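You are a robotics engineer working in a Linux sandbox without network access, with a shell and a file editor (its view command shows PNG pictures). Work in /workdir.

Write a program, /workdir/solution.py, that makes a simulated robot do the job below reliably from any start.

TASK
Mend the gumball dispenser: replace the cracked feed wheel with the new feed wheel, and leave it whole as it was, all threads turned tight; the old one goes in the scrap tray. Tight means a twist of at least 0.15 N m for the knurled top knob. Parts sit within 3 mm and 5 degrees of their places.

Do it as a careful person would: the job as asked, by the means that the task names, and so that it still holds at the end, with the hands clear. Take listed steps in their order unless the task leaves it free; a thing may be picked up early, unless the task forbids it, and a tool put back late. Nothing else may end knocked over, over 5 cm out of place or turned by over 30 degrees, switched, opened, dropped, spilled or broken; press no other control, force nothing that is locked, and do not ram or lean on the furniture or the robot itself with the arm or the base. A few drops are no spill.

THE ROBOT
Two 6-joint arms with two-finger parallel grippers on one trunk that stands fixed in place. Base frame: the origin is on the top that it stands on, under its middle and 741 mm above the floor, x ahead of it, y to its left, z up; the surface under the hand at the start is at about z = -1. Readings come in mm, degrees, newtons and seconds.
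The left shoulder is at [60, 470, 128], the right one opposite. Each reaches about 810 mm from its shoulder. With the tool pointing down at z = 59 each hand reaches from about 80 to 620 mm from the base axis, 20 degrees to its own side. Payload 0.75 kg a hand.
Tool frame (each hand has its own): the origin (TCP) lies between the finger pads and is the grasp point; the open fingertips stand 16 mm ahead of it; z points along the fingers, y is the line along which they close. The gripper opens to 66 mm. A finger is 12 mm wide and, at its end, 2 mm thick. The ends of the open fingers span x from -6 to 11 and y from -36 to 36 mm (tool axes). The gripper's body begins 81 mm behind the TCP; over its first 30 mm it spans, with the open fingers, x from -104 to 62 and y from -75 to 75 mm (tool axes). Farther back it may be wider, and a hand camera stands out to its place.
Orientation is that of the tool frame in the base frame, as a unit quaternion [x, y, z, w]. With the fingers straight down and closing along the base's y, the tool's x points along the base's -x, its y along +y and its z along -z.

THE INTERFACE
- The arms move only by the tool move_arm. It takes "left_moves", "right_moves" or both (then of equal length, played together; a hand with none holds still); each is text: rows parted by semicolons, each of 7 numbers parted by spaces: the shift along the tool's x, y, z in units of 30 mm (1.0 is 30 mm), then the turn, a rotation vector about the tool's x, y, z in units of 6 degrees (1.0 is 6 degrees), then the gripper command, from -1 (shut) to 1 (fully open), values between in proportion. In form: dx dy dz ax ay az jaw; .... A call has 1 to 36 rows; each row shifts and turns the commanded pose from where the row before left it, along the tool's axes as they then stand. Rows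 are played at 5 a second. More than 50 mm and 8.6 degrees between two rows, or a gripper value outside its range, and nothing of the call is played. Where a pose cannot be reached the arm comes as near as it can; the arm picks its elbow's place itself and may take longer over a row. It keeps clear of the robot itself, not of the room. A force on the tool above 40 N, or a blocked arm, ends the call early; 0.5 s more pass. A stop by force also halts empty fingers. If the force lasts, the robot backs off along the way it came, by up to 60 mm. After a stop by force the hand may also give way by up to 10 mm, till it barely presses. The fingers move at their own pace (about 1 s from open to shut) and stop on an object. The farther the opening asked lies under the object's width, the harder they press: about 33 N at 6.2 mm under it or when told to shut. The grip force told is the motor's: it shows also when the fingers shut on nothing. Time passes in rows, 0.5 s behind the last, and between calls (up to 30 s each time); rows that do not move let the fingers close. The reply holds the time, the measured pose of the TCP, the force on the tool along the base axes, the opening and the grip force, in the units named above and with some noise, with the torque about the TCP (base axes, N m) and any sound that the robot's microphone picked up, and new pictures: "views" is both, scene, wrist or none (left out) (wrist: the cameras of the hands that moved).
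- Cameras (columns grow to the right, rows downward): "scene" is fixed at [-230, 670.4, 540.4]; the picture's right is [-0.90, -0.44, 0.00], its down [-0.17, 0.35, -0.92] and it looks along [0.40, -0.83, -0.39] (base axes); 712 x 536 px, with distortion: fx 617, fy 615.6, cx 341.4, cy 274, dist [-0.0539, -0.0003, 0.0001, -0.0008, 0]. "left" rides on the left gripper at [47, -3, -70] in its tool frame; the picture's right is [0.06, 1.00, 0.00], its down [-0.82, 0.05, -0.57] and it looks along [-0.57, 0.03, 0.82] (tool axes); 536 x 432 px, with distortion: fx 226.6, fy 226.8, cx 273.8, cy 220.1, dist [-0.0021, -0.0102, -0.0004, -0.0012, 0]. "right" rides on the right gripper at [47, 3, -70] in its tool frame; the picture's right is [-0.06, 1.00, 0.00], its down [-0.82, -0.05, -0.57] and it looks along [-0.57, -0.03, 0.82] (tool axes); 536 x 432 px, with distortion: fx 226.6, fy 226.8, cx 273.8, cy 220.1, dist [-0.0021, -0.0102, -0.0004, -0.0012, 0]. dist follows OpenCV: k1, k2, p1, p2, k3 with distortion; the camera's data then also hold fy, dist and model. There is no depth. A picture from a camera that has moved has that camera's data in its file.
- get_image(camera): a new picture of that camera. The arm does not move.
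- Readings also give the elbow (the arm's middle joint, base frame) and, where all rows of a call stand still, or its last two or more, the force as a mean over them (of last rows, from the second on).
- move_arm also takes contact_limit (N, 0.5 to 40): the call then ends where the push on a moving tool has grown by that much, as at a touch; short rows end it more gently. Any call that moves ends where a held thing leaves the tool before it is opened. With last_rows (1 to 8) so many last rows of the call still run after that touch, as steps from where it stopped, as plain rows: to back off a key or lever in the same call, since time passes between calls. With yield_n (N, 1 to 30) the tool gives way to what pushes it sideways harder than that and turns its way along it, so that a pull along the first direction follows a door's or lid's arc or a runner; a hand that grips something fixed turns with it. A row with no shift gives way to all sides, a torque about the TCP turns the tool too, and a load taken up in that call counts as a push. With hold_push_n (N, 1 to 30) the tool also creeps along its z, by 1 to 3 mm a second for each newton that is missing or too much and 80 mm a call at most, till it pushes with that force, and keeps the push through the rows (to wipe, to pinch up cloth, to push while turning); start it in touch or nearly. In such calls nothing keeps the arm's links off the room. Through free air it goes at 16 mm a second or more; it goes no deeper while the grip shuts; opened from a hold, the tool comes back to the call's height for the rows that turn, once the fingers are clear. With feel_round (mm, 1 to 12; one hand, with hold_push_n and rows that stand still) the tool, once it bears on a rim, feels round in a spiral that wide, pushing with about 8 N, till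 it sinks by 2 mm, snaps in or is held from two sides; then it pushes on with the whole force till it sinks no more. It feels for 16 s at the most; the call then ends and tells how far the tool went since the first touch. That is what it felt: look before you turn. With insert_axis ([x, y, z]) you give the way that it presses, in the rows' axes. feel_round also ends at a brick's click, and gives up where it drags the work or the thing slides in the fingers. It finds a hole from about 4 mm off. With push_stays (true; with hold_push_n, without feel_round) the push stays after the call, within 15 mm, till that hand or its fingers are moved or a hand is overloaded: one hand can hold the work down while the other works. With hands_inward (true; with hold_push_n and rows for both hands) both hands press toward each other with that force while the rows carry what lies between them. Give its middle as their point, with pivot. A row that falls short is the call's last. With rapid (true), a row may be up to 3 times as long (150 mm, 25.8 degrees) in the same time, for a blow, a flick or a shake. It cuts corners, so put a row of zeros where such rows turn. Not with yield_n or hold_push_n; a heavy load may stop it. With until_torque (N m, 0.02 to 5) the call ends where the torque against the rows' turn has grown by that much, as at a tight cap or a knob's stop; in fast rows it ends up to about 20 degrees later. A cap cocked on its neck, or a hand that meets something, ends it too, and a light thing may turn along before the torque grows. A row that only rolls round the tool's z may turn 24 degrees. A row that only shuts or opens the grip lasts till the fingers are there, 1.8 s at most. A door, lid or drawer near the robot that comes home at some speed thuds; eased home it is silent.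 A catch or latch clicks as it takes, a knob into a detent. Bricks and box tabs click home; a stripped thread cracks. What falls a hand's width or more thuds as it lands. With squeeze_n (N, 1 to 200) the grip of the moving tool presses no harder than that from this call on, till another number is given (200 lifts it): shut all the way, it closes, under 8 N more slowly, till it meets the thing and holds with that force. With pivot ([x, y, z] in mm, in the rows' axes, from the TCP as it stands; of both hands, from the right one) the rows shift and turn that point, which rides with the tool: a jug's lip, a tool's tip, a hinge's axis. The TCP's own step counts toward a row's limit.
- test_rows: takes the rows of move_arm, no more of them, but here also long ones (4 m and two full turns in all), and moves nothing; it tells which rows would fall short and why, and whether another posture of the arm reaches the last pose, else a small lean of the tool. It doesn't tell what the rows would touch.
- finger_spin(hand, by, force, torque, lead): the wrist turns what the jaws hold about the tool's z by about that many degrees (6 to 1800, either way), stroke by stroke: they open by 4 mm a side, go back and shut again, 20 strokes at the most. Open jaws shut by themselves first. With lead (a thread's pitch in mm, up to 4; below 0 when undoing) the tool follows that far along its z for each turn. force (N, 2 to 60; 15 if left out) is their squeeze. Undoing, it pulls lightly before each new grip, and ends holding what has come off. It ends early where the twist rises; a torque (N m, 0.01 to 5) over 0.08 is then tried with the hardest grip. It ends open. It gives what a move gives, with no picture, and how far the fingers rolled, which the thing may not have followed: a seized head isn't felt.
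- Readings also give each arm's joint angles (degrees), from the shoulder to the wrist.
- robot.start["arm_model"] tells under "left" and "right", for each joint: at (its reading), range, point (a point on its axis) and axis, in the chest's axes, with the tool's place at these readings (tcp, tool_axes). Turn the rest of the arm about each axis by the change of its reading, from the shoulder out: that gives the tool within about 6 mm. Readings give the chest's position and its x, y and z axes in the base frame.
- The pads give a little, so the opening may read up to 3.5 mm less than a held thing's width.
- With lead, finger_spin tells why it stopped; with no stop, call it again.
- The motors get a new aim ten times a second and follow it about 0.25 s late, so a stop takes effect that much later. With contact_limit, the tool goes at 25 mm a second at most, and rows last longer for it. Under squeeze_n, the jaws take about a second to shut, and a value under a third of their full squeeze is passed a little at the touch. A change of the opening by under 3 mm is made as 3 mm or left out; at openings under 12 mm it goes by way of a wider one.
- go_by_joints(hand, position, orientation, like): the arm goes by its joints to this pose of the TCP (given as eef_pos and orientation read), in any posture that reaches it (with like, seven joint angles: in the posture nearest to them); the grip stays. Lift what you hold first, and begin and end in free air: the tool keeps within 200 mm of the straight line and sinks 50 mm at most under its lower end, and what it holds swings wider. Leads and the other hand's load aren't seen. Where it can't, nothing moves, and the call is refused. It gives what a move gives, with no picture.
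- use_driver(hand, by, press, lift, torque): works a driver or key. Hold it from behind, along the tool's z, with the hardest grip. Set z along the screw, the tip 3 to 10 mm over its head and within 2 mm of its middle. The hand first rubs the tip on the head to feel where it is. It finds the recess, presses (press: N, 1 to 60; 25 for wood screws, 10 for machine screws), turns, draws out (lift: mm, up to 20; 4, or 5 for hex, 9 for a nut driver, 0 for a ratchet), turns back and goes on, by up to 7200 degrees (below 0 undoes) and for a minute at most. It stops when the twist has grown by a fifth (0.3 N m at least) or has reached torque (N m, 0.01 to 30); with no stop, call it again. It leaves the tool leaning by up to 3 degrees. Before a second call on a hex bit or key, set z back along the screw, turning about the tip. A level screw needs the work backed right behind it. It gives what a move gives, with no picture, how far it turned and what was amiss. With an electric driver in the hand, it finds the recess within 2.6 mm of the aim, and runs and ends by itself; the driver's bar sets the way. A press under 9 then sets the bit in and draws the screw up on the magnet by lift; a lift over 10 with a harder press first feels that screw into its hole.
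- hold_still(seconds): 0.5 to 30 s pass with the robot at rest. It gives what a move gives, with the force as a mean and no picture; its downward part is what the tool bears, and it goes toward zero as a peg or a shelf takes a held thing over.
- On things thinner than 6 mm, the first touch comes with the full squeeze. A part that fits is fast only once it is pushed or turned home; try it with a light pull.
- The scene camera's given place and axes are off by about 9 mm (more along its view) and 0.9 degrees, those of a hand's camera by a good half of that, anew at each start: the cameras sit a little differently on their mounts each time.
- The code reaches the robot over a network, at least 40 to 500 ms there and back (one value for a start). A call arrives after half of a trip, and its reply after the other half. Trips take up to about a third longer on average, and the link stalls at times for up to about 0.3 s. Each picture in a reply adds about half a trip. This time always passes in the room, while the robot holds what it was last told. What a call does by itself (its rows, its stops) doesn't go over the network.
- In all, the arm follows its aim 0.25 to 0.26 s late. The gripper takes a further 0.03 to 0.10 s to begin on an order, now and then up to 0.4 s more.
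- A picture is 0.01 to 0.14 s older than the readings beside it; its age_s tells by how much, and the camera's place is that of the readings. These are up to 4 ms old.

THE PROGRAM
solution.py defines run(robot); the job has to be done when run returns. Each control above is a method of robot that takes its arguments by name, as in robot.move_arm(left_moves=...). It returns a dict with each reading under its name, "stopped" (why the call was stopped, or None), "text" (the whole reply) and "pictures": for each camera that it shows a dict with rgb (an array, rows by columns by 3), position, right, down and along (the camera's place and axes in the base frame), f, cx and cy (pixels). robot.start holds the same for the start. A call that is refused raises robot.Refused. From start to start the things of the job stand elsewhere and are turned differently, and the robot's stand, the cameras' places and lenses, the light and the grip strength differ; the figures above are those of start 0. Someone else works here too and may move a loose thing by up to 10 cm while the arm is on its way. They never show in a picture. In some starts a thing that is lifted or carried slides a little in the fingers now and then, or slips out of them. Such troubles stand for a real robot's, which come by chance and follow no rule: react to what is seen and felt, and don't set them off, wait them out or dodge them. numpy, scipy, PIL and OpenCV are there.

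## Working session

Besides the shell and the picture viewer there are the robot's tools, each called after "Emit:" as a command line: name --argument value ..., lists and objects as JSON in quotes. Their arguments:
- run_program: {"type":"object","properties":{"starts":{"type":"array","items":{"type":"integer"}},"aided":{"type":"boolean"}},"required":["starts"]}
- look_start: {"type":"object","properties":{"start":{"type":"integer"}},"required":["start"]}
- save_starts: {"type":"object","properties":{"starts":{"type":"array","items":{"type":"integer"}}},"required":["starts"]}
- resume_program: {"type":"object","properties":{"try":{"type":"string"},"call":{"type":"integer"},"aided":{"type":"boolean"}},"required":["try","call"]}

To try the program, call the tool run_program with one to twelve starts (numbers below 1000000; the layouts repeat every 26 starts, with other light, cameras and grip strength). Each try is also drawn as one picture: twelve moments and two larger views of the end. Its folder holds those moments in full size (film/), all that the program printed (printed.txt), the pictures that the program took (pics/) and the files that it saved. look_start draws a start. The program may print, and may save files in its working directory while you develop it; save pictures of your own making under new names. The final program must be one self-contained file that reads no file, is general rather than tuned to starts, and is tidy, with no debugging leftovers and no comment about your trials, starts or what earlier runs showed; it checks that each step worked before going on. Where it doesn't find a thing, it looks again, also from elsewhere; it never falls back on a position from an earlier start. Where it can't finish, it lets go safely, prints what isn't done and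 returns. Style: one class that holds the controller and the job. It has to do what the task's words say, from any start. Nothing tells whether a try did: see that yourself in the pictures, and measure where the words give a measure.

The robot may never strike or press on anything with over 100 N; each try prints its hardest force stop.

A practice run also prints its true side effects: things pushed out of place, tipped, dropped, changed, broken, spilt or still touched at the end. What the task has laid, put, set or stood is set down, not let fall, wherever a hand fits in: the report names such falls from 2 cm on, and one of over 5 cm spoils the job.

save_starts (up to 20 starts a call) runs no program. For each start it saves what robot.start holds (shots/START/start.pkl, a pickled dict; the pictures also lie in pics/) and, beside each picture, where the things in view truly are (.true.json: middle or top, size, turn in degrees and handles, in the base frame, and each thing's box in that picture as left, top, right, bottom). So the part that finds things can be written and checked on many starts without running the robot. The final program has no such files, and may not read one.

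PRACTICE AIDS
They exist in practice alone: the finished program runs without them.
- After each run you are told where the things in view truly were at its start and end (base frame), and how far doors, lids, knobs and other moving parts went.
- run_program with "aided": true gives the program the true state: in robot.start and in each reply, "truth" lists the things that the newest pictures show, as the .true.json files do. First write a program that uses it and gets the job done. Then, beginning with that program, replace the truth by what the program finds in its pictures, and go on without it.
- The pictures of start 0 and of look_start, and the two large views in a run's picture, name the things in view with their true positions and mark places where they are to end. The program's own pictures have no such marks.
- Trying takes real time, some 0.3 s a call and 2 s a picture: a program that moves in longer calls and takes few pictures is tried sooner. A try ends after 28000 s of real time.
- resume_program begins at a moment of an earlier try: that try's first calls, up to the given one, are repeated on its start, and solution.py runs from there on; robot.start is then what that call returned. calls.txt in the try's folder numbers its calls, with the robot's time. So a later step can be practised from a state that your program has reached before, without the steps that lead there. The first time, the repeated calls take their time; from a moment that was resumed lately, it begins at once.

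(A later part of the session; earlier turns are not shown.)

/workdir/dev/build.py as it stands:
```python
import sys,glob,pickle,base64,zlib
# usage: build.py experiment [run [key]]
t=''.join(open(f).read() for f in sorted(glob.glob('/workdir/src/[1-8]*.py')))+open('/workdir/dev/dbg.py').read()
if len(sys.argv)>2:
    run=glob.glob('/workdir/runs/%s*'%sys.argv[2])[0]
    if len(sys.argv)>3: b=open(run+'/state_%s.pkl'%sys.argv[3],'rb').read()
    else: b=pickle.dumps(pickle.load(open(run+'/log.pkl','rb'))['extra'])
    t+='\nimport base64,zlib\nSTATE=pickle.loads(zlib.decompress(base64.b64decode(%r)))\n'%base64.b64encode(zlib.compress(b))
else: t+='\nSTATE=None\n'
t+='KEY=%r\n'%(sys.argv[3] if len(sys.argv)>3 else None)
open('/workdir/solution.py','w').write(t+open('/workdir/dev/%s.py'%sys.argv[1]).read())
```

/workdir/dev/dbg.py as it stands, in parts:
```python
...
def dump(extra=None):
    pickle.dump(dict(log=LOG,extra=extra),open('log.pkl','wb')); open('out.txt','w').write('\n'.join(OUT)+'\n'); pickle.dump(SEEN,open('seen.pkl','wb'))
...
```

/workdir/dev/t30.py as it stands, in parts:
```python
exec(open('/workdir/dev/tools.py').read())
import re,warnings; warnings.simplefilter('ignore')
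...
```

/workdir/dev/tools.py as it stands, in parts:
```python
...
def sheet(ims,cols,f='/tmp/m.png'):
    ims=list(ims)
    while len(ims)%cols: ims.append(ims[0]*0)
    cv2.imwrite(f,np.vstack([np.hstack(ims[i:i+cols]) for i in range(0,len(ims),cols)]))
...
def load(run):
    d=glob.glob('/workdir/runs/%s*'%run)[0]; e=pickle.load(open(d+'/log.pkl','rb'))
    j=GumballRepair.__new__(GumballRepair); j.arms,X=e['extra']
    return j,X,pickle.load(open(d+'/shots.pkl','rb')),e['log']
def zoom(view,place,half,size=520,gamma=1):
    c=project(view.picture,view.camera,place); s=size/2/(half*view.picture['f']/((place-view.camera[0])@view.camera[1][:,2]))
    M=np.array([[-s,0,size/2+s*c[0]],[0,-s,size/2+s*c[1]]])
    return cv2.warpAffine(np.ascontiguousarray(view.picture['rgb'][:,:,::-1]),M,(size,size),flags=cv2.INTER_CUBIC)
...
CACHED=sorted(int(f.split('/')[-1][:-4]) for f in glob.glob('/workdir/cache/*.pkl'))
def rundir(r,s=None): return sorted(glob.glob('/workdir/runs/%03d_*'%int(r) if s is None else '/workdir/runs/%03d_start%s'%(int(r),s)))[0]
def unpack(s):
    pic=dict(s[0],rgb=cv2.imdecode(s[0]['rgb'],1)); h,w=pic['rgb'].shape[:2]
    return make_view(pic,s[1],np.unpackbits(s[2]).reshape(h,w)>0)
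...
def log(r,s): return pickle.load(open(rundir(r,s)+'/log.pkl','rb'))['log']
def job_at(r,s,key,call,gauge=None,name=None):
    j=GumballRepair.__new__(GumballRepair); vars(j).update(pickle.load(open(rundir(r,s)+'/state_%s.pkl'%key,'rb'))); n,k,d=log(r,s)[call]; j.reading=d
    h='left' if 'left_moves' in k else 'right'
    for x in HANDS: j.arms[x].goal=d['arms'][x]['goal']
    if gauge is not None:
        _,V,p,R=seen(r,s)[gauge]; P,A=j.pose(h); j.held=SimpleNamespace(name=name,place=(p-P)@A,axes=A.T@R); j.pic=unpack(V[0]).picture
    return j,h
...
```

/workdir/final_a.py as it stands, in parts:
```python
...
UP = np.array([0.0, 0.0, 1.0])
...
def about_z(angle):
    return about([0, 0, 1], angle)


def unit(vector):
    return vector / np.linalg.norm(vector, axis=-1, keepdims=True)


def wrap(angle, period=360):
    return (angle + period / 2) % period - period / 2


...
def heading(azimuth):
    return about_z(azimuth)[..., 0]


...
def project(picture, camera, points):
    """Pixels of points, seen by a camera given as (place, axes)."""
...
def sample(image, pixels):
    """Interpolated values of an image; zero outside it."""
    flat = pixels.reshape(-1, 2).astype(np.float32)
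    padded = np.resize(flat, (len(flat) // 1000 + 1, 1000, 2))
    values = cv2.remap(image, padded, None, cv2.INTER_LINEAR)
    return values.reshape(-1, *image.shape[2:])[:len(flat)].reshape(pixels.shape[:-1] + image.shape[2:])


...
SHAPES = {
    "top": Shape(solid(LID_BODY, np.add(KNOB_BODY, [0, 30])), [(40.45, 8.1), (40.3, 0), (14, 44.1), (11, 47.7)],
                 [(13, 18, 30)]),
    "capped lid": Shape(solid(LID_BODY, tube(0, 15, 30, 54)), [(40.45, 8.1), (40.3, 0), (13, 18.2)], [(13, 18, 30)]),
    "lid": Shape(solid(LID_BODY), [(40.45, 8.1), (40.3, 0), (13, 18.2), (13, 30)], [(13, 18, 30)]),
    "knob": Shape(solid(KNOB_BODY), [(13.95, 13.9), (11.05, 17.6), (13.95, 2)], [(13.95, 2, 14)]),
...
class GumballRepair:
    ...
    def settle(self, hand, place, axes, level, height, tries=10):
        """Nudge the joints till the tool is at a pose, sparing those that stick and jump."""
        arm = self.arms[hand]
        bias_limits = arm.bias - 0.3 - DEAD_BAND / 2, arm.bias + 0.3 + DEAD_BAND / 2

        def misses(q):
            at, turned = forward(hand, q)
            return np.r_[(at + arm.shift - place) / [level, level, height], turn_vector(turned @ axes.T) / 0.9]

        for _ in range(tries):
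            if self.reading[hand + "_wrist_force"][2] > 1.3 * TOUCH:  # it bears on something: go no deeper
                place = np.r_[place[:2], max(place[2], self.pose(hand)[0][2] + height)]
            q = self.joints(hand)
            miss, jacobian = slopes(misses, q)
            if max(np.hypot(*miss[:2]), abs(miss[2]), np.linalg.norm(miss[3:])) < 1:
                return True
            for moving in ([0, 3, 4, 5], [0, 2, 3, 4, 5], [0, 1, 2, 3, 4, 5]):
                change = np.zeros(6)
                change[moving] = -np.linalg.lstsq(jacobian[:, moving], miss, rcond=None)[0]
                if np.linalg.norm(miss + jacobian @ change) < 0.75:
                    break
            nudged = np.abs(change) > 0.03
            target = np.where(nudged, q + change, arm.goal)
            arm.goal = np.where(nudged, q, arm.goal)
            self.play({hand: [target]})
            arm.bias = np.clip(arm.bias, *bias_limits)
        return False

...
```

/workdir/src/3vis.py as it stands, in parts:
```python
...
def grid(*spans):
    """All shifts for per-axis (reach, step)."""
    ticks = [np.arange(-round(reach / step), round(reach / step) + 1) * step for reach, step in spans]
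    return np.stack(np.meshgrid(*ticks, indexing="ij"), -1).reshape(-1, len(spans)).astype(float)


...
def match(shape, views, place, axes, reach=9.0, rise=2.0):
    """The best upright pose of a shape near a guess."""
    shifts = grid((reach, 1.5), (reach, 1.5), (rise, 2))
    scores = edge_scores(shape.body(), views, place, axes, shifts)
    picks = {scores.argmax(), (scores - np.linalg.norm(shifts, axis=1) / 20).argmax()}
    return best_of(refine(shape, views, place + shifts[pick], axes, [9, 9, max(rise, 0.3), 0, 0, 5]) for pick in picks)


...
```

Emit:
run_program --starts '[104,131,161,188,216,245,282,300,321,357,393,433]'

```text
start 104: the program ran to its end; ended at 2377 s after 1317 calls; force stops 1, the hardest at 50 N; side effects: none; picture: runs/027_start104/film.png
truly, at the start (base frame, mm): red machine base middle [160.0, -12.0, 105.0], turned -114.0 degrees; new feed wheel middle [148.0, -211.0, 6.0], turned 23.0 degrees; brush plate middle [162.0, -13.0, 96.0], turned -114.0 degrees; gumball globe middle [162.0, -13.0, 133.0], turned -114.0 degrees; globe lid middle [162.0, -13.0, 196.0], turned -114.0 degrees; knurled top knob middle [162.0, -13.0, 220.0], turned -114.0 degrees; cracked feed wheel middle [162.0, -13.0, 94.0], turned -114.0 degrees; scrap tray top [202.0, 184.0, -5.0], turned -27.0 degrees; scrap tray middle [202.0, 184.0, 5.0], turned -117.0 degrees; gumball refill jar middle [481.0, 355.0, 56.0], turned -85.0 degrees; leaflet middle [464.0, -333.0, 124.0], turned -85.0 degrees
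truly, at the end (base frame, mm): red machine base middle [160.0, -11.0, 105.0], turned -115.0 degrees; new feed wheel middle [162.0, -12.0, 94.0], turned 6.0 degrees; brush plate middle [162.0, -11.0, 96.0], turned -109.0 degrees; gumball globe middle [162.0, -10.0, 133.0], turned -115.0 degrees; globe lid middle [162.0, -11.0, 196.0], turned -105.0 degrees; knurled top knob middle [163.0, -12.0, 220.0], turned -50.0 degrees; cracked feed wheel middle [199.0, 181.0, 10.0], turned -154.0 degrees; scrap tray top [202.0, 183.0, -5.0], turned -27.0 degrees; leaflet middle [464.0, -333.0, 124.0], turned -85.0 degrees; gumball refill jar middle [481.0, 355.0, 56.0], turned -85.0 degrees; scrap tray middle [202.0, 183.0, 5.0], turned -117.0 degrees
Trouble: the arm stopped short: stopped in row 1 (right hand): the force on the tool passed its limit at 50 N (the readings are from after the stop); the commanded pose is now the measured one.
Trouble: the plate has turned under the globe.
Not done: line the plate up.

start 131: the program ran to its end; ended at 1132 s after 639 calls; force stops 0; side effects: none; picture: runs/027_start131/film.png
truly, at the start (base frame, mm): red machine base middle [77.0, -125.0, 113.0], turned -79.0 degrees; new feed wheel middle [147.0, -326.0, 14.0], turned 142.0 degrees; brush plate middle [79.0, -125.0, 104.0], turned -79.0 degrees; gumball globe middle [79.0, -125.0, 141.0], turned -79.0 degrees; globe lid middle [79.0, -125.0, 204.0], turned -79.0 degrees; knurled top knob middle [79.0, -125.0, 228.0], turned -79.0 degrees; cracked feed wheel middle [79.0, -125.0, 102.0], turned -79.0 degrees; scrap tray top [20.0, 149.0, 3.0], turned 8.0 degrees; leaflet middle [491.0, -390.0, 132.0], turned -90.0 degrees; gumball refill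 jar middle [460.0, 361.0, 64.0], turned -86.0 degrees
truly, at the end (base frame, mm): red machine base middle [76.0, -126.0, 113.0], turned -79.0 degrees; new feed wheel middle [78.0, -125.0, 102.0], turned 161.0 degrees; brush plate middle [78.0, -124.0, 104.0], turned -78.0 degrees; gumball globe middle [78.0, -126.0, 141.0], turned -79.0 degrees; globe lid middle [79.0, -125.0, 204.0], turned -87.0 degrees; knurled top knob middle [79.0, -125.0, 228.0], turned -108.0 degrees; cracked feed wheel middle [21.0, 147.0, 18.0], turned 10.0 degrees; scrap tray top [20.0, 149.0, 3.0], turned 8.0 degrees; leaflet middle [491.0, -390.0, 132.0], turned -90.0 degrees; gumball refill jar middle [460.0, 361.0, 64.0], turned -86.0 degrees
The dispenser is mended.

start 161: the program ran to its end; ended at 1394 s after 693 calls; force stops 0; side effects: none; picture: runs/027_start161/film.png
truly, at the start (base frame, mm): red machine base middle [306.0, -23.0, 106.0], turned -24.0 degrees; new feed wheel middle [90.0, -284.0, 6.0], turned -130.0 degrees; brush plate middle [307.0, -21.0, 96.0], turned -24.0 degrees; gumball globe middle [307.0, -21.0, 133.0], turned -24.0 degrees; globe lid middle [307.0, -21.0, 196.0], turned -24.0 degrees; knurled top knob middle [307.0, -21.0, 220.0], turned -24.0 degrees; cracked feed wheel middle [307.0, -21.0, 94.0], turned -24.0 degrees; scrap tray top [61.0, 179.0, -5.0], turned -20.0 degrees; scrap tray middle [61.0, 179.0, 5.0], turned -110.0 degrees; gumball refill jar middle [481.0, 346.0, 56.0], turned -86.0 degrees
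truly, at the end (base frame, mm): red machine base middle [303.0, -21.0, 106.0], turned -23.0 degrees; new feed wheel middle [304.0, -19.0, 94.0], turned -25.0 degrees; brush plate middle [303.0, -19.0, 96.0], turned -25.0 degrees; gumball globe middle [303.0, -20.0, 133.0], turned -24.0 degrees; globe lid middle [304.0, -20.0, 196.0], turned -24.0 degrees; knurled top knob middle [304.0, -19.0, 220.0], turned 48.0 degrees; cracked feed wheel middle [60.0, 179.0, 10.0], turned 157.0 degrees; scrap tray top [61.0, 179.0, -5.0], turned -20.0 degrees; leaflet middle [493.0, -444.0, 124.0], turned -99.0 degrees; gumball refill jar middle [481.0, 346.0, 56.0], turned -86.0 degrees
Trouble: the arm stopped short: stopped in row 24 (right hand): the held thing left the tool; the commanded pose is now the measured one.
The dispenser is mended.

start 188: the program ran to its end; ended at 1133 s after 666 calls; force stops 0; side effects: none; picture: runs/027_start188/film.png
truly, at the start (base frame, mm): red machine base middle [246.0, -17.0, 113.0], turned -97.0 degrees; new feed wheel middle [177.0, -231.0, 14.0], turned -24.0 degrees; brush plate middle [249.0, -18.0, 104.0], turned -97.0 degrees; gumball globe middle [249.0, -18.0, 141.0], turned -97.0 degrees; globe lid middle [249.0, -18.0, 204.0], turned -97.0 degrees; knurled top knob middle [249.0, -18.0, 228.0], turned -97.0 degrees; cracked feed wheel middle [249.0, -18.0, 102.0], turned -97.0 degrees; scrap tray top [196.0, 234.0, 3.0], turned 28.0 degrees; leaflet middle [417.0, -330.0, 132.0], turned -72.0 degrees; scrap tray middle [196.0, 234.0, 13.0], turned -62.0 degrees
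truly, at the end (base frame, mm): red machine base middle [246.0, -18.0, 113.0], turned -96.0 degrees; new feed wheel middle [249.0, -18.0, 102.0], turned 25.0 degrees; brush plate middle [248.0, -18.0, 104.0], turned -97.0 degrees; gumball globe middle [249.0, -18.0, 141.0], turned -96.0 degrees; globe lid middle [249.0, -18.0, 204.0], turned -92.0 degrees; knurled top knob middle [249.0, -18.0, 228.0], turned 178.0 degrees; cracked feed wheel middle [197.0, 233.0, 18.0], turned -146.0 degrees; scrap tray top [196.0, 234.0, 3.0], turned 28.0 degrees; leaflet middle [417.0, -330.0, 132.0], turned -72.0 degrees; gumball refill jar middle [481.0, 413.0, 64.0], turned -86.0 degrees; scrap tray middle [196.0, 234.0, 13.0], turned -62.0 degrees
The dispenser is mended.

start 216: the program ran to its end; ended at 1184 s after 637 calls; force stops 0; side effects: none; picture: runs/027_start216/film.png
truly, at the start (base frame, mm): red machine base middle [208.0, -100.0, 105.0], turned -76.0 degrees; new feed wheel middle [57.0, -246.0, 6.0], turned -47.0 degrees; brush plate middle [210.0, -99.0, 96.0], turned -76.0 degrees; gumball globe middle [210.0, -99.0, 133.0], turned -76.0 degrees; globe lid middle [210.0, -99.0, 196.0], turned -76.0 degrees; knurled top knob middle [210.0, -99.0, 219.0], turned -76.0 degrees; cracked feed wheel middle [210.0, -99.0, 94.0], turned -76.0 degrees; scrap tray top [104.0, 125.0, -5.0], turned 1.0 degrees; leaflet middle [404.0, -495.0, 123.0], turned -101.0 degrees; gumball refill jar middle [493.0, 295.0, 56.0], turned -91.0 degrees
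truly, at the end (base frame, mm): red machine base middle [211.0, -104.0, 105.0], turned -80.0 degrees; new feed wheel middle [214.0, -103.0, 94.0], turned -81.0 degrees; brush plate middle [213.0, -103.0, 96.0], turned -79.0 degrees; gumball globe middle [214.0, -104.0, 133.0], turned -80.0 degrees; globe lid middle [213.0, -104.0, 195.0], turned -81.0 degrees; knurled top knob middle [213.0, -103.0, 219.0], turned 153.0 degrees; cracked feed wheel middle [103.0, 125.0, 10.0], turned 153.0 degrees; scrap tray top [104.0, 125.0, -5.0], turned 1.0 degrees; leaflet middle [404.0, -495.0, 123.0], turned -101.0 degrees; gumball refill jar middle [493.0, 295.0, 56.0], turned -91.0 degrees
The dispenser is mended.

start 245: the program ran to its end; ended at 1848 s after 805 calls; force stops 0; side effects: none; picture: runs/027_start245/film.png
truly, at the start (base frame, mm): red machine base middle [5.0, 134.0, 108.0], turned -98.0 degrees; new feed wheel middle [114.0, -179.0, 9.0], turned -12.0 degrees; brush plate middle [8.0, 134.0, 99.0], turned -98.0 degrees; gumball globe middle [8.0, 134.0, 136.0], turned -98.0 degrees; globe lid middle [8.0, 134.0, 199.0], turned -98.0 degrees; knurled top knob middle [8.0, 134.0, 223.0], turned -98.0 degrees; cracked feed wheel middle [8.0, 134.0, 97.0], turned -98.0 degrees; scrap tray top [52.0, 287.0, -2.0], turned -8.0 degrees; gumball refill jar middle [421.0, 487.0, 59.0], turned -94.0 degrees; leaflet middle [310.0, -267.0, 127.0], turned -84.0 degrees
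truly, at the end (base frame, mm): red machine base middle [3.0, 138.0, 108.0], turned -101.0 degrees; new feed wheel middle [5.0, 138.0, 97.0], turned 14.0 degrees; brush plate middle [5.0, 139.0, 99.0], turned -105.0 degrees; gumball globe middle [5.0, 138.0, 136.0], turned -103.0 degrees; globe lid middle [5.0, 138.0, 199.0], turned -116.0 degrees; knurled top knob middle [5.0, 138.0, 223.0], turned -41.0 degrees; cracked feed wheel middle [51.0, 286.0, 13.0], turned -115.0 degrees; scrap tray top [55.0, 287.0, -2.0], turned -7.0 degrees; gumball refill jar middle [421.0, 487.0, 59.0], turned -94.0 degrees; leaflet middle [310.0, -267.0, 127.0], turned -84.0 degrees; scrap tray middle [55.0, 287.0, 8.0], turned -97.0 degrees
Trouble: the arm stopped short: stopped in row 13 (left hand): the held thing left the tool; the commanded pose is now the measured one.
Trouble: the plate is not in line with the outlet.
Trouble: the arm stopped short: stopped in row 11 (left hand): the held thing left the tool; the commanded pose is now the measured one.
The dispenser is mended.

start 282: the program ran to its end; ended at 1272 s after 626 calls; force stops 0; side effects: none; picture: runs/027_start282/film.png
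truly, at the start (base frame, mm): red machine base middle [213.0, 36.0, 108.0], turned -15.0 degrees; new feed wheel middle [110.0, -149.0, 9.0], turned -80.0 degrees; brush plate middle [213.0, 39.0, 99.0], turned -15.0 degrees; gumball globe middle [213.0, 39.0, 136.0], turned -15.0 degrees; globe lid middle [213.0, 39.0, 199.0], turned -15.0 degrees; knurled top knob middle [213.0, 39.0, 223.0], turned -15.0 degrees; cracked feed wheel middle [213.0, 39.0, 97.0], turned -15.0 degrees; scrap tray top [157.0, 280.0, -2.0], turned 45.0 degrees; leaflet middle [445.0, -304.0, 127.0], turned -66.0 degrees; gumball refill jar middle [417.0, 433.0, 59.0], turned -83.0 degrees; scrap tray middle [157.0, 280.0, 8.0], turned -45.0 degrees
truly, at the end (base frame, mm): red machine base middle [212.0, 36.0, 108.0], turned -15.0 degrees; new feed wheel middle [214.0, 39.0, 97.0], turned -136.0 degrees; brush plate middle [213.0, 39.0, 99.0], turned -13.0 degrees; gumball globe middle [212.0, 37.0, 136.0], turned -15.0 degrees; globe lid middle [213.0, 38.0, 199.0], turned -28.0 degrees; knurled top knob middle [213.0, 38.0, 223.0], turned 75.0 degrees; cracked feed wheel middle [157.0, 279.0, 13.0], turned -37.0 degrees; scrap tray top [157.0, 280.0, -2.0], turned 45.0 degrees; gumball refill jar middle [417.0, 433.0, 59.0], turned -83.0 degrees; leaflet middle [445.0, -304.0, 127.0], turned -66.0 degrees; scrap tray middle [157.0, 280.0, 8.0], turned -45.0 degrees
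The dispenser is mended.

start 300: the program ran to its end; ended at 1303 s after 683 calls; force stops 0; side effects: none; picture: runs/027_start300/film.png
truly, at the start (base frame, mm): red machine base middle [261.0, -152.0, 111.0], turned -131.0 degrees; new feed wheel middle [115.0, -278.0, 12.0], turned -111.0 degrees; brush plate middle [263.0, -153.0, 102.0], turned -131.0 degrees; gumball globe middle [263.0, -153.0, 139.0], turned -131.0 degrees; globe lid middle [263.0, -153.0, 202.0], turned -131.0 degrees; knurled top knob middle [263.0, -153.0, 226.0], turned -131.0 degrees; cracked feed wheel middle [263.0, -153.0, 100.0], turned -131.0 degrees; scrap tray top [211.0, 159.0, 1.0], turned -21.0 degrees; gumball refill jar middle [459.0, 382.0, 62.0], turned -83.0 degrees; leaflet middle [510.0, -389.0, 130.0], turned -81.0 degrees
truly, at the end (base frame, mm): red machine base middle [261.0, -153.0, 111.0], turned -131.0 degrees; new feed wheel middle [263.0, -155.0, 100.0], turned -131.0 degrees; brush plate middle [263.0, -155.0, 102.0], turned -131.0 degrees; gumball globe middle [264.0, -154.0, 139.0], turned -131.0 degrees; globe lid middle [263.0, -154.0, 202.0], turned -132.0 degrees; knurled top knob middle [263.0, -154.0, 226.0], turned -37.0 degrees; cracked feed wheel middle [212.0, 161.0, 16.0], turned -170.0 degrees; scrap tray top [211.0, 159.0, 1.0], turned -21.0 degrees; gumball refill jar middle [459.0, 382.0, 62.0], turned -83.0 degrees; leaflet middle [510.0, -389.0, 130.0], turned -81.0 degrees; scrap tray middle [211.0, 159.0, 11.0], turned -111.0 degrees
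Trouble: the arm stopped short: stopped in row 16 (right hand): the held thing left the tool; the commanded pose is now the measured one.
The dispenser is mended.

start 321: the program ran to its end; ended at 2338 s after 1228 calls; force stops 0; side effects: none; picture: runs/027_start321/film.png
truly, at the start (base frame, mm): red machine base middle [179.0, -71.0, 112.0], turned -115.0 degrees; new feed wheel middle [121.0, -207.0, 13.0], turned -2.0 degrees; brush plate middle [182.0, -72.0, 103.0], turned -115.0 degrees; gumball globe middle [182.0, -72.0, 140.0], turned -115.0 degrees; globe lid middle [182.0, -72.0, 203.0], turned -115.0 degrees; knurled top knob middle [182.0, -72.0, 227.0], turned -115.0 degrees; cracked feed wheel middle [182.0, -72.0, 101.0], turned -115.0 degrees; scrap tray top [183.0, 204.0, 2.0], turned -15.0 degrees; gumball refill jar middle [507.0, 254.0, 63.0], turned -96.0 degrees; leaflet middle [383.0, -546.0, 130.0], turned -85.0 degrees; scrap tray middle [183.0, 204.0, 12.0], turned -105.0 degrees
truly, at the end (base frame, mm): red machine base middle [180.0, -71.0, 112.0], turned -114.0 degrees; new feed wheel middle [182.0, -72.0, 101.0], turned 10.0 degrees; brush plate middle [182.0, -71.0, 103.0], turned -113.0 degrees; gumball globe middle [182.0, -73.0, 140.0], turned -112.0 degrees; globe lid middle [182.0, -72.0, 203.0], turned -83.0 degrees; knurled top knob middle [183.0, -72.0, 227.0], turned -169.0 degrees; cracked feed wheel middle [183.0, 203.0, 17.0], turned -165.0 degrees; leaflet middle [383.0, -546.0, 130.0], turned -85.0 degrees; gumball refill jar middle [507.0, 254.0, 63.0], turned -96.0 degrees; scrap tray middle [183.0, 204.0, 12.0], turned -105.0 degrees
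Trouble: the plate has turned under the globe.
Trouble: the arm stopped short: stopped in row 8 (left hand): the held thing left the tool; the commanded pose is now the measured one.
The dispenser is mended.

start 357: the program ran to its end; ended at 2151 s after 1238 calls; force stops 0; side effects: none; picture: runs/027_start357/film.png
truly, at the start (base frame, mm): red machine base middle [169.0, -33.0, 110.0], turned -168.0 degrees; new feed wheel middle [69.0, -279.0, 10.0], turned -141.0 degrees; brush plate middle [170.0, -35.0, 100.0], turned -168.0 degrees; gumball globe middle [170.0, -35.0, 137.0], turned -168.0 degrees; globe lid middle [170.0, -35.0, 200.0], turned -168.0 degrees; knurled top knob middle [170.0, -35.0, 224.0], turned -168.0 degrees; cracked feed wheel middle [170.0, -35.0, 98.0], turned -168.0 degrees; scrap tray top [97.0, 155.0, -1.0], turned -2.0 degrees; leaflet middle [428.0, -331.0, 128.0], turned -77.0 degrees; scrap tray middle [97.0, 155.0, 9.0], turned -92.0 degrees; gumball refill jar middle [493.0, 361.0, 60.0], turned -89.0 degrees
truly, at the end (base frame, mm): red machine base middle [169.0, -34.0, 110.0], turned -168.0 degrees; new feed wheel middle [169.0, -36.0, 98.0], turned -48.0 degrees; brush plate middle [169.0, -36.0, 100.0], turned -168.0 degrees; gumball globe middle [168.0, -35.0, 137.0], turned -168.0 degrees; globe lid middle [169.0, -37.0, 200.0], turned -166.0 degrees; knurled top knob middle [169.0, -36.0, 224.0], turned 89.0 degrees; cracked feed wheel middle [97.0, 154.0, 14.0], turned 154.0 degrees; scrap tray top [97.0, 155.0, -1.0], turned -2.0 degrees; leaflet middle [428.0, -331.0, 128.0], turned -77.0 degrees; gumball refill jar middle [493.0, 361.0, 60.0], turned -89.0 degrees
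Trouble: the plate has turned under the globe.
The dispenser is mended.

start 393: the program ran to its end; ended at 2460 s after 1222 calls; force stops 0; side effects: none; picture: runs/027_start393/film.png
truly, at the start (base frame, mm): red machine base middle [173.0, -200.0, 110.0], turned -83.0 degrees; new feed wheel middle [-22.0, -304.0, 11.0], turned 164.0 degrees; brush plate middle [176.0, -199.0, 101.0], turned -83.0 degrees; gumball globe middle [176.0, -199.0, 138.0], turned -83.0 degrees; globe lid middle [176.0, -199.0, 201.0], turned -83.0 degrees; knurled top knob middle [176.0, -199.0, 225.0], turned -83.0 degrees; cracked feed wheel middle [176.0, -199.0, 99.0], turned -83.0 degrees; leaflet middle [409.0, -454.0, 128.0], turned -90.0 degrees; gumball refill jar middle [462.0, 260.0, 61.0], turned -94.0 degrees
truly, at the end (base frame, mm): red machine base middle [173.0, -200.0, 110.0], turned -83.0 degrees; new feed wheel middle [175.0, -199.0, 99.0], turned -85.0 degrees; brush plate middle [176.0, -198.0, 101.0], turned -87.0 degrees; gumball globe middle [176.0, -201.0, 138.0], turned -89.0 degrees; globe lid middle [176.0, -200.0, 201.0], turned -100.0 degrees; knurled top knob middle [176.0, -199.0, 225.0], turned 118.0 degrees; cracked feed wheel middle [97.0, 219.0, 15.0], turned 18.0 degrees; scrap tray top [97.0, 219.0, 0.0], turned -15.0 degrees; leaflet middle [409.0, -454.0, 128.0], turned -90.0 degrees; gumball refill jar middle [462.0, 260.0, 61.0], turned -94.0 degrees; scrap tray middle [97.0, 219.0, 10.0], turned -105.0 degrees
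Trouble: the plate has turned under the globe.
The dispenser is mended.

start 433: the program ran to its end; ended at 2679 s after 1354 calls; force stops 0; side effects: none; picture: runs/027_start433/film.png
truly, at the start (base frame, mm): red machine base middle [144.0, -116.0, 111.0], turned -80.0 degrees; new feed wheel middle [108.0, -312.0, 12.0], turned -125.0 degrees; brush plate middle [146.0, -116.0, 102.0], turned -80.0 degrees; gumball globe middle [146.0, -116.0, 139.0], turned -80.0 degrees; globe lid middle [146.0, -116.0, 202.0], turned -80.0 degrees; knurled top knob middle [146.0, -116.0, 226.0], turned -80.0 degrees; cracked feed wheel middle [146.0, -116.0, 100.0], turned -80.0 degrees; gumball refill jar middle [418.0, 333.0, 62.0], turned -84.0 degrees; leaflet middle [457.0, -469.0, 129.0], turned -76.0 degrees
truly, at the end (base frame, mm): red machine base middle [146.0, -116.0, 111.0], turned -80.0 degrees; new feed wheel middle [148.0, -116.0, 100.0], turned -80.0 degrees; brush plate middle [148.0, -116.0, 102.0], turned -80.0 degrees; gumball globe middle [148.0, -117.0, 139.0], turned -77.0 degrees; globe lid middle [148.0, -116.0, 202.0], turned -68.0 degrees; knurled top knob middle [148.0, -116.0, 226.0], turned 110.0 degrees; cracked feed wheel middle [43.0, 197.0, 16.0], turned 171.0 degrees; scrap tray top [43.0, 198.0, 1.0], turned -6.0 degrees; leaflet middle [457.0, -469.0, 129.0], turned -76.0 degrees; gumball refill jar middle [418.0, 333.0, 62.0], turned -84.0 degrees
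Trouble: the plate has turned under the globe.
Trouble: the globe is not where it was.
Trouble: the arm stopped short: stopped in row 16 (right hand): the held thing left the tool; the commanded pose is now the measured one.
The dispenser is mended.
```

```bash
cd /workdir && ls runs/027_start104 && head -c 600 runs/027_start104/calls.txt; echo; grep -n -i "stop\|go_by" runs/027_start104/calls.txt | cut -c1-110 | head -40; ls runs/027_start104/pics | wc -l
```

```text
calls.txt
film
film.png
pics
printed.txt
solution.py
1 0.8 s go_by_joints
2 1.6 s go_by_joints
3 8.1 s move_arm
4 8.9 s move_arm
5 11.6 s move_arm
6 12.4 s move_arm
7 15.3 s move_arm
8 16.1 s move_arm
9 18.9 s move_arm
10 19.7 s move_arm
11 23.9 s move_arm
12 24.7 s move_arm
13 28.0 s move_arm
14 28.9 s move_arm
15 32.2 s move_arm
16 33.0 s move_arm
17 36.6 s move_arm
18 37.4 s move_arm
19 41.1 s move_arm
20 41.9 s move_arm
21 46.0 s move_arm
22 46.8 s move_arm
23 49.9 s move_arm
24 50.8 s move_arm
25 53.5 s move_arm
26 54.3 s move_arm
27 90.0 s move_arm
28 90.8 s go_by_joints
29 98.6 s move_arm
30 99.4 s move_arm
31 100.7 s move_arm
32 101.6 s 
1:1 0.8 s go_by_joints
2:2 1.6 s go_by_joints
28:28 90.8 s go_by_joints
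101:101 227.6 s go_by_joints
128:128 274.6 s go_by_joints
129:129 275.4 s go_by_joints
179:179 388.3 s go_by_joints
212:212 438.7 s go_by_joints
244:244 492.5 s go_by_joints
277:277 567.4 s go_by_joints
282:282 582.4 s go_by_joints
316:316 653.1 s go_by_joints
364:364 749.5 s go_by_joints
440:440 846.9 s go_by_joints
486:486 948.5 s go_by_joints
526:526 1026.1 s go_by_joints
593:593 1129.9 s go_by_joints
631:631 1199.3 s go_by_joints
736:736 1353.3 s go_by_joints
814:814 1490.5 s go_by_joints
846:846 1552.0 s go_by_joints
877:877 1605.0 s go_by_joints
910:910 1679.8 s go_by_joints
943:943 1751.2 s go_by_joints
1024:1024 1861.7 s go_by_joints
1068:1068 1963.2 s go_by_joints
1108:1108 2041.4 s go_by_joints
1181:1181 2150.9 s go_by_joints
1217:1217 2219.4 s go_by_joints
460
```

```bash
cd /workdir && python3 dev/a15.py 26 | cut -c1-200; sed -n '120,130p;274,283p' runs/027_start104/calls.txt | tr '\n' ';'; python3 dev/build.py e12
```

```text
026_start15 {'old': 64, 'new': 69} []
026_start16 {'old': 60, 'new': 65} []
026_start17 {'old': 59, 'new': 65} []
026_start18 {'old': 64, 'new': 75} []
026_start19 {'old': 64, 'new': 194} [(613, 'new', 7, 'roll')]
026_start20 {'old': 62, 'new': 63} []
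026_start21 {'old': 70, 'new': 78} []
026_start22 {'old': 64, 'new': 74} []
026_start23 {'old': 62, 'new': 66} []
026_start24 {'old': 65, 'new': 72} [(511, 'new', -3, 'play')]
026_start25 {'old': 60, 'new': 67} []
120 267.7 s move_arm;121 268.5 s move_arm;122 269.3 s move_arm;123 270.3 s move_arm;124 271.1 s move_arm;125 271.9 s move_arm;126 272.7 s move_arm;127 273.8 s move_arm;128 274.6 s go_by_joints;129 275.4 s go_by_joints;130 278.6 s move_arm;274 556.2 s move_arm;275 564.8 s move_arm;276 566.6 s move_arm;277 567.4 s go_by_joints;278 575.4 s move_arm;279 579.0 s move_arm;280 579.8 s move_arm;281 580.9 s move_arm;282 582.4 s go_by_joints;283 584.5 s move_arm;
```

Emit:
run_program --starts '[104,321,393,433]' --aided true

```text
start 104: the program ran to its end; ended at 2210 s after 1262 calls; force stops 0; side effects: none; picture: runs/028_start104/film.png
truly, at the start (base frame, mm): red machine base middle [160.0, -12.0, 105.0], turned -114.0 degrees; new feed wheel middle [148.0, -211.0, 6.0], turned 23.0 degrees; brush plate middle [162.0, -13.0, 96.0], turned -114.0 degrees; gumball globe middle [162.0, -13.0, 133.0], turned -114.0 degrees; globe lid middle [162.0, -13.0, 196.0], turned -114.0 degrees; knurled top knob middle [162.0, -13.0, 220.0], turned -114.0 degrees; cracked feed wheel middle [162.0, -13.0, 94.0], turned -114.0 degrees; scrap tray top [202.0, 184.0, -5.0], turned -27.0 degrees; scrap tray middle [202.0, 184.0, 5.0], turned -117.0 degrees; gumball refill jar middle [481.0, 355.0, 56.0], turned -85.0 degrees; leaflet middle [464.0, -333.0, 124.0], turned -85.0 degrees
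truly, at the end (base frame, mm): red machine base middle [161.0, -10.0, 105.0], turned -115.0 degrees; new feed wheel middle [163.0, -12.0, 94.0], turned 4.0 degrees; brush plate middle [162.0, -12.0, 96.0], turned -116.0 degrees; gumball globe middle [162.0, -10.0, 133.0], turned -130.0 degrees; globe lid middle [163.0, -11.0, 196.0], turned -13.0 degrees; knurled top knob middle [163.0, -11.0, 220.0], turned 132.0 degrees; cracked feed wheel middle [201.0, 184.0, 10.0], turned -155.0 degrees; scrap tray top [202.0, 183.0, -5.0], turned -27.0 degrees; leaflet middle [464.0, -333.0, 124.0], turned -85.0 degrees; gumball refill jar middle [481.0, 355.0, 56.0], turned -85.0 degrees; scrap tray middle [202.0, 183.0, 5.0], turned -117.0 degrees
Trouble: the plate has turned under the globe.
The dispenser is mended.

start 321: the program ran to its end; ended at 2216 s after 1207 calls; force stops 0; side effects: none; picture: runs/028_start321/film.png
truly, at the start (base frame, mm): red machine base middle [179.0, -71.0, 112.0], turned -115.0 degrees; new feed wheel middle [121.0, -207.0, 13.0], turned -2.0 degrees; brush plate middle [182.0, -72.0, 103.0], turned -115.0 degrees; gumball globe middle [182.0, -72.0, 140.0], turned -115.0 degrees; globe lid middle [182.0, -72.0, 203.0], turned -115.0 degrees; knurled top knob middle [182.0, -72.0, 227.0], turned -115.0 degrees; cracked feed wheel middle [182.0, -72.0, 101.0], turned -115.0 degrees; scrap tray top [183.0, 204.0, 2.0], turned -15.0 degrees; gumball refill jar middle [507.0, 254.0, 63.0], turned -96.0 degrees; leaflet middle [383.0, -546.0, 130.0], turned -85.0 degrees; scrap tray middle [183.0, 204.0, 12.0], turned -105.0 degrees
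truly, at the end (base frame, mm): red machine base middle [178.0, -71.0, 112.0], turned -115.0 degrees; new feed wheel middle [181.0, -73.0, 101.0], turned 6.0 degrees; brush plate middle [180.0, -73.0, 103.0], turned -113.0 degrees; gumball globe middle [180.0, -72.0, 140.0], turned -114.0 degrees; globe lid middle [180.0, -72.0, 203.0], turned -107.0 degrees; knurled top knob middle [181.0, -73.0, 227.0], turned -153.0 degrees; cracked feed wheel middle [183.0, 204.0, 17.0], turned -175.0 degrees; leaflet middle [383.0, -546.0, 130.0], turned -85.0 degrees; gumball refill jar middle [507.0, 254.0, 63.0], turned -96.0 degrees; scrap tray middle [183.0, 204.0, 12.0], turned -105.0 degrees
Trouble: the plate has turned under the globe.
The dispenser is mended.

start 393: the program ran to its end; ended at 1339 s after 644 calls; force stops 0; side effects: none; picture: runs/028_start393/film.png
truly, at the start (base frame, mm): red machine base middle [173.0, -200.0, 110.0], turned -83.0 degrees; new feed wheel middle [-22.0, -304.0, 11.0], turned 164.0 degrees; brush plate middle [176.0, -199.0, 101.0], turned -83.0 degrees; gumball globe middle [176.0, -199.0, 138.0], turned -83.0 degrees; globe lid middle [176.0, -199.0, 201.0], turned -83.0 degrees; knurled top knob middle [176.0, -199.0, 225.0], turned -83.0 degrees; cracked feed wheel middle [176.0, -199.0, 99.0], turned -83.0 degrees; leaflet middle [409.0, -454.0, 128.0], turned -90.0 degrees; gumball refill jar middle [462.0, 260.0, 61.0], turned -94.0 degrees
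truly, at the end (base frame, mm): red machine base middle [174.0, -203.0, 110.0], turned -86.0 degrees; new feed wheel middle [177.0, -203.0, 99.0], turned -86.0 degrees; brush plate middle [177.0, -205.0, 101.0], turned -86.0 degrees; gumball globe middle [176.0, -203.0, 138.0], turned -88.0 degrees; globe lid middle [177.0, -203.0, 201.0], turned -89.0 degrees; knurled top knob middle [177.0, -203.0, 225.0], turned 129.0 degrees; cracked feed wheel middle [98.0, 221.0, 15.0], turned 19.0 degrees; scrap tray top [97.0, 219.0, 0.0], turned -15.0 degrees; leaflet middle [409.0, -454.0, 128.0], turned -90.0 degrees; gumball refill jar middle [462.0, 260.0, 61.0], turned -94.0 degrees; scrap tray middle [97.0, 219.0, 10.0], turned -105.0 degrees
The dispenser is mended.

start 433: the program ran to its end; ended at 1302 s after 658 calls; force stops 0; side effects: none; picture: runs/028_start433/film.png
truly, at the start (base frame, mm): red machine base middle [144.0, -116.0, 111.0], turned -80.0 degrees; new feed wheel middle [108.0, -312.0, 12.0], turned -125.0 degrees; brush plate middle [146.0, -116.0, 102.0], turned -80.0 degrees; gumball globe middle [146.0, -116.0, 139.0], turned -80.0 degrees; globe lid middle [146.0, -116.0, 202.0], turned -80.0 degrees; knurled top knob middle [146.0, -116.0, 226.0], turned -80.0 degrees; cracked feed wheel middle [146.0, -116.0, 100.0], turned -80.0 degrees; gumball refill jar middle [418.0, 333.0, 62.0], turned -84.0 degrees; leaflet middle [457.0, -469.0, 129.0], turned -76.0 degrees
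truly, at the end (base frame, mm): red machine base middle [145.0, -116.0, 111.0], turned -80.0 degrees; new feed wheel middle [147.0, -117.0, 100.0], turned -81.0 degrees; brush plate middle [147.0, -117.0, 102.0], turned -79.0 degrees; gumball globe middle [147.0, -116.0, 139.0], turned -80.0 degrees; globe lid middle [147.0, -116.0, 202.0], turned -78.0 degrees; knurled top knob middle [147.0, -116.0, 226.0], turned -144.0 degrees; cracked feed wheel middle [44.0, 198.0, 16.0], turned 171.0 degrees; leaflet middle [457.0, -469.0, 129.0], turned -76.0 degrees; gumball refill jar middle [418.0, 333.0, 62.0], turned -84.0 degrees
The dispenser is mended.
```

```bash
cd /workdir && cat > dev/a20.py <<'E'
# events: plate-vs-base jumps and base turns while the globe is on
exec(open('/workdir/dev/tools.py').read())
N=('red machine base','new feed wheel','brush plate','gumball globe','globe lid','knurled top knob')
for r in sys.argv[1:]:
  for d in sorted(glob.glob('/workdir/runs/%03d_*'%int(r))):
    s=d.split('start')[1]; L=log(r,s); last=None; T={}; prev=''
    for i,(n,k,e) in enumerate(L):
        T.update({t['name']:t for t in e.get('truth') or [] if 'centre' in t})
        if not all(x in T for x in N): continue
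        h='left' if 'left_moves' in k else 'right'
        y=np.array([T[x]['yaw'] for x in N]); on=np.linalg.norm(np.subtract(T[N[3]]['centre'],T[N[2]]['centre'])-[0,0,37])<6
        line='%d %s w%.1f F%s T%.2f'%(i+1,'/'.join(e['stack'][-4:-1][-3:])[-22:],e[h+'_width'],np.round(e[h+'_wrist_force']).astype(int),e[h+'_torque'][2])
        if last is not None and on:
            c=wrap(y-last)
            if abs(c[0])>1.5 or abs(c[2]-c[0])>2.5: print(s,line,'dyaw',c.astype(int),'kz',T[N[5]]['centre'][2]-T[N[0]]['centre'][2],'tilt',T[N[0]]['tilt'],'<-',prev)
        last=y; prev=line
E
python3 dev/a20.py 22 23 26 28 | tr -s ' '; grep -H skew runs/028_*/out.txt | sed 's/runs.028_start//; s/.out.txt:/ /; s/\.*skew//' | awk '{a[$1]=a[$1]" "$NF} END{for(k in a) print k,a[k]}'
```

```text
14 616 grip_knob/press/play w26.9 F[ 3 2 13] T0.00 dyaw [ 0 -5 -7 0 0 0] kz 115.0 tilt 0 <- 615 _knob/set_opening/rest w26.9 F[-3 -4 0] T-0.03
9 673 lower/line/play w27.3 F[ 4 13 10] T-0.03 dyaw [ 0 0 -3 0 0 0] kz 121.0 tilt 0 <- 672 lower/line/play w27.4 F[ 4 11 7] T-0.03
19 614 tighten/wind/roll w27.8 F[-1 -3 12] T0.07 dyaw [ 0 1 7 0 0 -10] kz 114.0 tilt 0 <- 613 tighten/wind/roll w27.8 F[-1 -5 10] T0.07
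24 512 lower/line/play w25.0 F[ 1 -7 5] T0.02 dyaw [ 0 0 -3 0 0 0] kz -105.0 tilt 0 <- 511 lower/line/play w25.0 F[ 2 -12 4] T0.05
104 651 tighten/wind/roll w26.6 F[ 2 10 15] T0.06 dyaw [ 0 2 4 0 0 -10] kz 115.0 tilt 0 <- 650 tighten/wind/roll w26.6 F[1 5 9] T0.04
321 443 lower/line/play w46.7 F[ 3 2 16] T0.19 dyaw [ 0 1 -5 0 0 0] kz -105.0 tilt 0 <- 442 lower/line/play w46.7 F[1 4 8] T-0.03
104  0.24 -1.10 4.38 -0.25 -0.25 -0.88
321  -1.19 1.26 -4.17 -0.07 -0.27 0.83
393  0.35 1.39 -1.57
433  0.06 1.72 2.54
```

```bash
cd /workdir && cat > dev/t31.py <<'E'
exec(open('/workdir/dev/tools.py').read())
C=[]
for s in range(15,21):
    for k,(tilt,az,v,p,y) in enumerate(pickle.load(open('runs/025_start%d/res.pkl'%s,'rb'))):
        v=unpack(v); f=match(SHAPES['plate'],[v],p+96*UP,about_z(y),rise=0); C.append((s,tilt,v,f.place-96*UP,y))
pickle.dump(C,open('/tmp/sides.pkl','wb'))
P=pickle.load(open('/tmp/plates.pkl','rb'))
ims=[zoom(C[i][2],C[i][3]+55*UP,95,520) for i in (1,9,18,32)]+[cv2.resize(P[i][1][-1].picture['rgb'][::-1,::-1,::-1],(520,520)) for i in (20,40)]
sheet(ims,3)
E
python3 dev/t31.py
```

```text
(no output)
```

View /tmp/m.png

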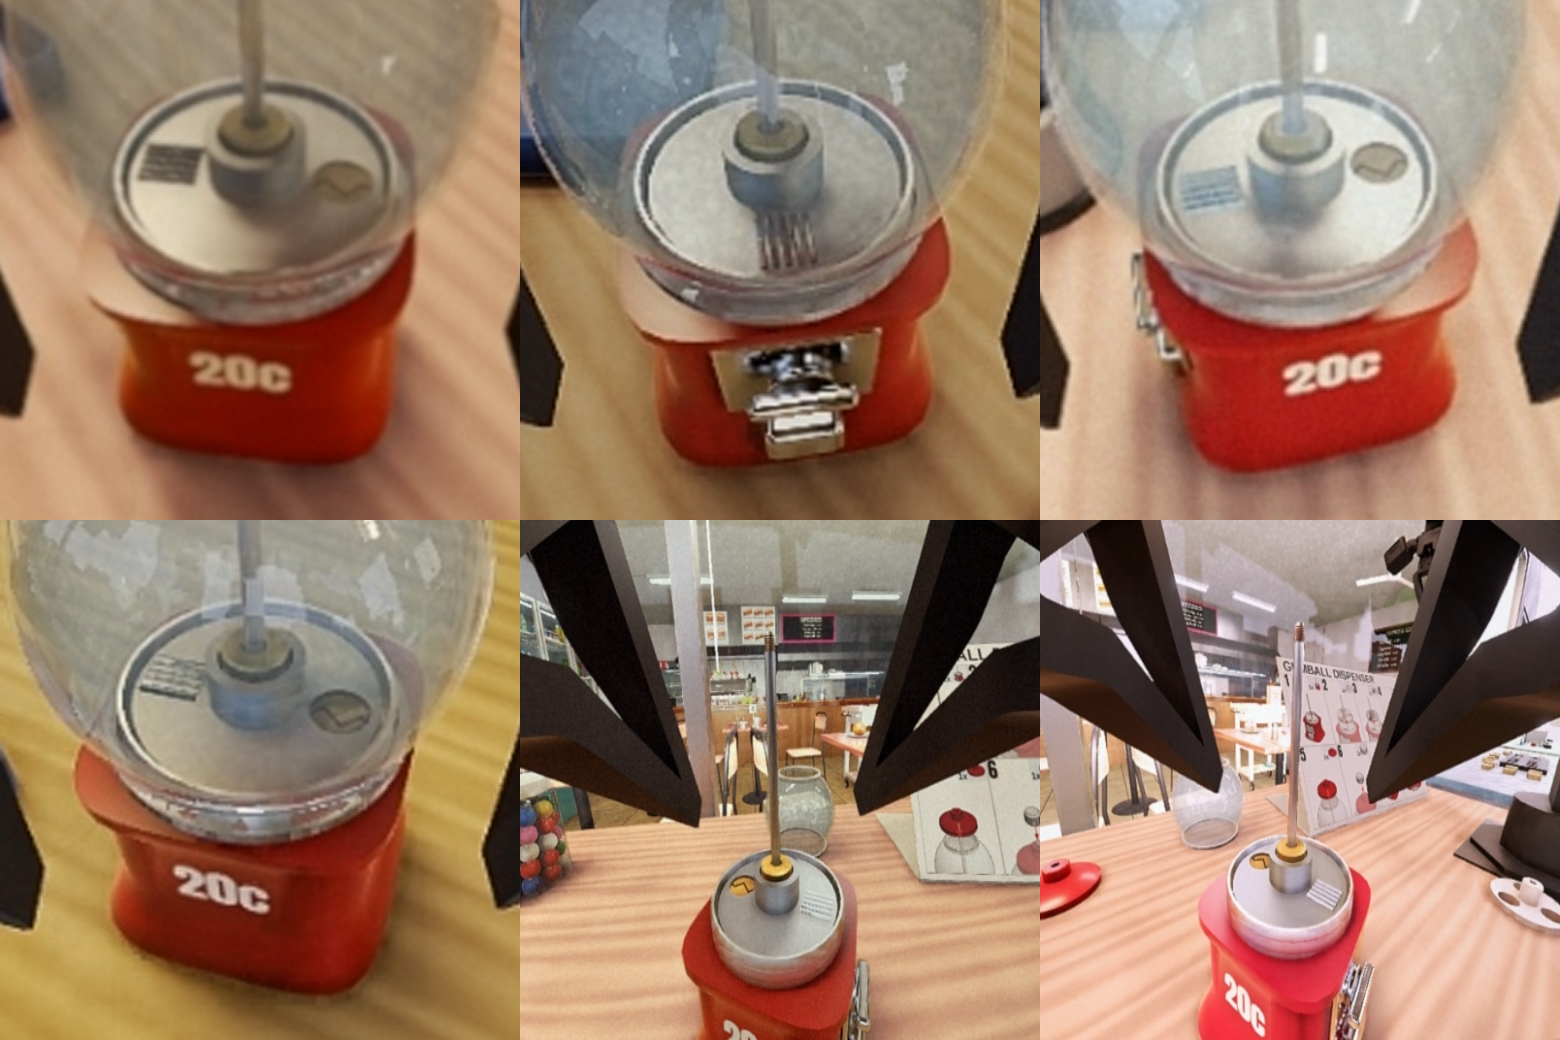

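```bash
cd /workdir && cat > dev/t32.py <<'E'
exec(open('/workdir/dev/tools.py').read())
C=[c[2:] for c in pickle.load(open('/tmp/sides.pkl','rb'))]; P=[(V[-1],p,y) for s,V,p,y in pickle.load(open('/tmp/plates.pkl','rb'))]
G=grid((70,.25),(70,.25),(0,1)).reshape(561,561,3); ims=[]
for z,S in ((88,P),(88,C),(1,C)):
    tot=0;cnt=0
    for v,p,y in S:
        g=np.sqrt(sum(cv2.Sobel(v.image,-1,*o)**2 for o in((1,0),(0,1))).sum(2)); g=g/(g+60)*v.usable
        W=p+(G+z*UP)@about_z(y).T; px=project(v.picture,v.camera,W); m=1 if z>50 else ((W-p)[...,:2]@unit((v.camera[0]-p)[:2])>15)
        tot=tot+sample(g,px)*m; cnt=cnt+sample(v.usable,px)*m
    im=cv2.cvtColor((np.clip(tot/(cnt+1)/.7,0,1)**2*255).astype(np.uint8),cv2.COLOR_GRAY2BGR)
    for k in range(-60,61,10): im[::4,280+4*k]=im[280+4*k,::4]=(0,0,255)
    ims.append(im)
    m=tot/(cnt+1); rr=np.arange(45,70,.25)
    print(z,[(a,rr[sum(ndimage.map_coordinates(m,(280+4*rr[:,None]*heading(sg*a+q)[:2]).T,order=1) for q in(0,90,180,270) for sg in(1,-1))[(8 if z>50 else 0):].argmax()+(8 if z>50 else 0)].item()) for a in range(0,46,5)])
sheet(ims,3)
E
python3 dev/t32.py
```

```text
88 [(0, 51.0), (5, 51.25), (10, 51.75), (15, 52.75), (20, 54.0), (25, 55.75), (30, 57.75), (35, 59.5), (40, 61.0), (45, 61.5)]
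88 [(0, 48.5), (5, 48.5), (10, 48.75), (15, 48.75), (20, 48.75), (25, 48.75), (30, 48.75), (35, 48.75), (40, 48.75), (45, 48.5)]
1 [(0, 55.5), (5, 55.75), (10, 56.25), (15, 57.5), (20, 59.0), (25, 61.0), (30, 63.25), (35, 65.25), (40, 66.75), (45, 67.25)]
```

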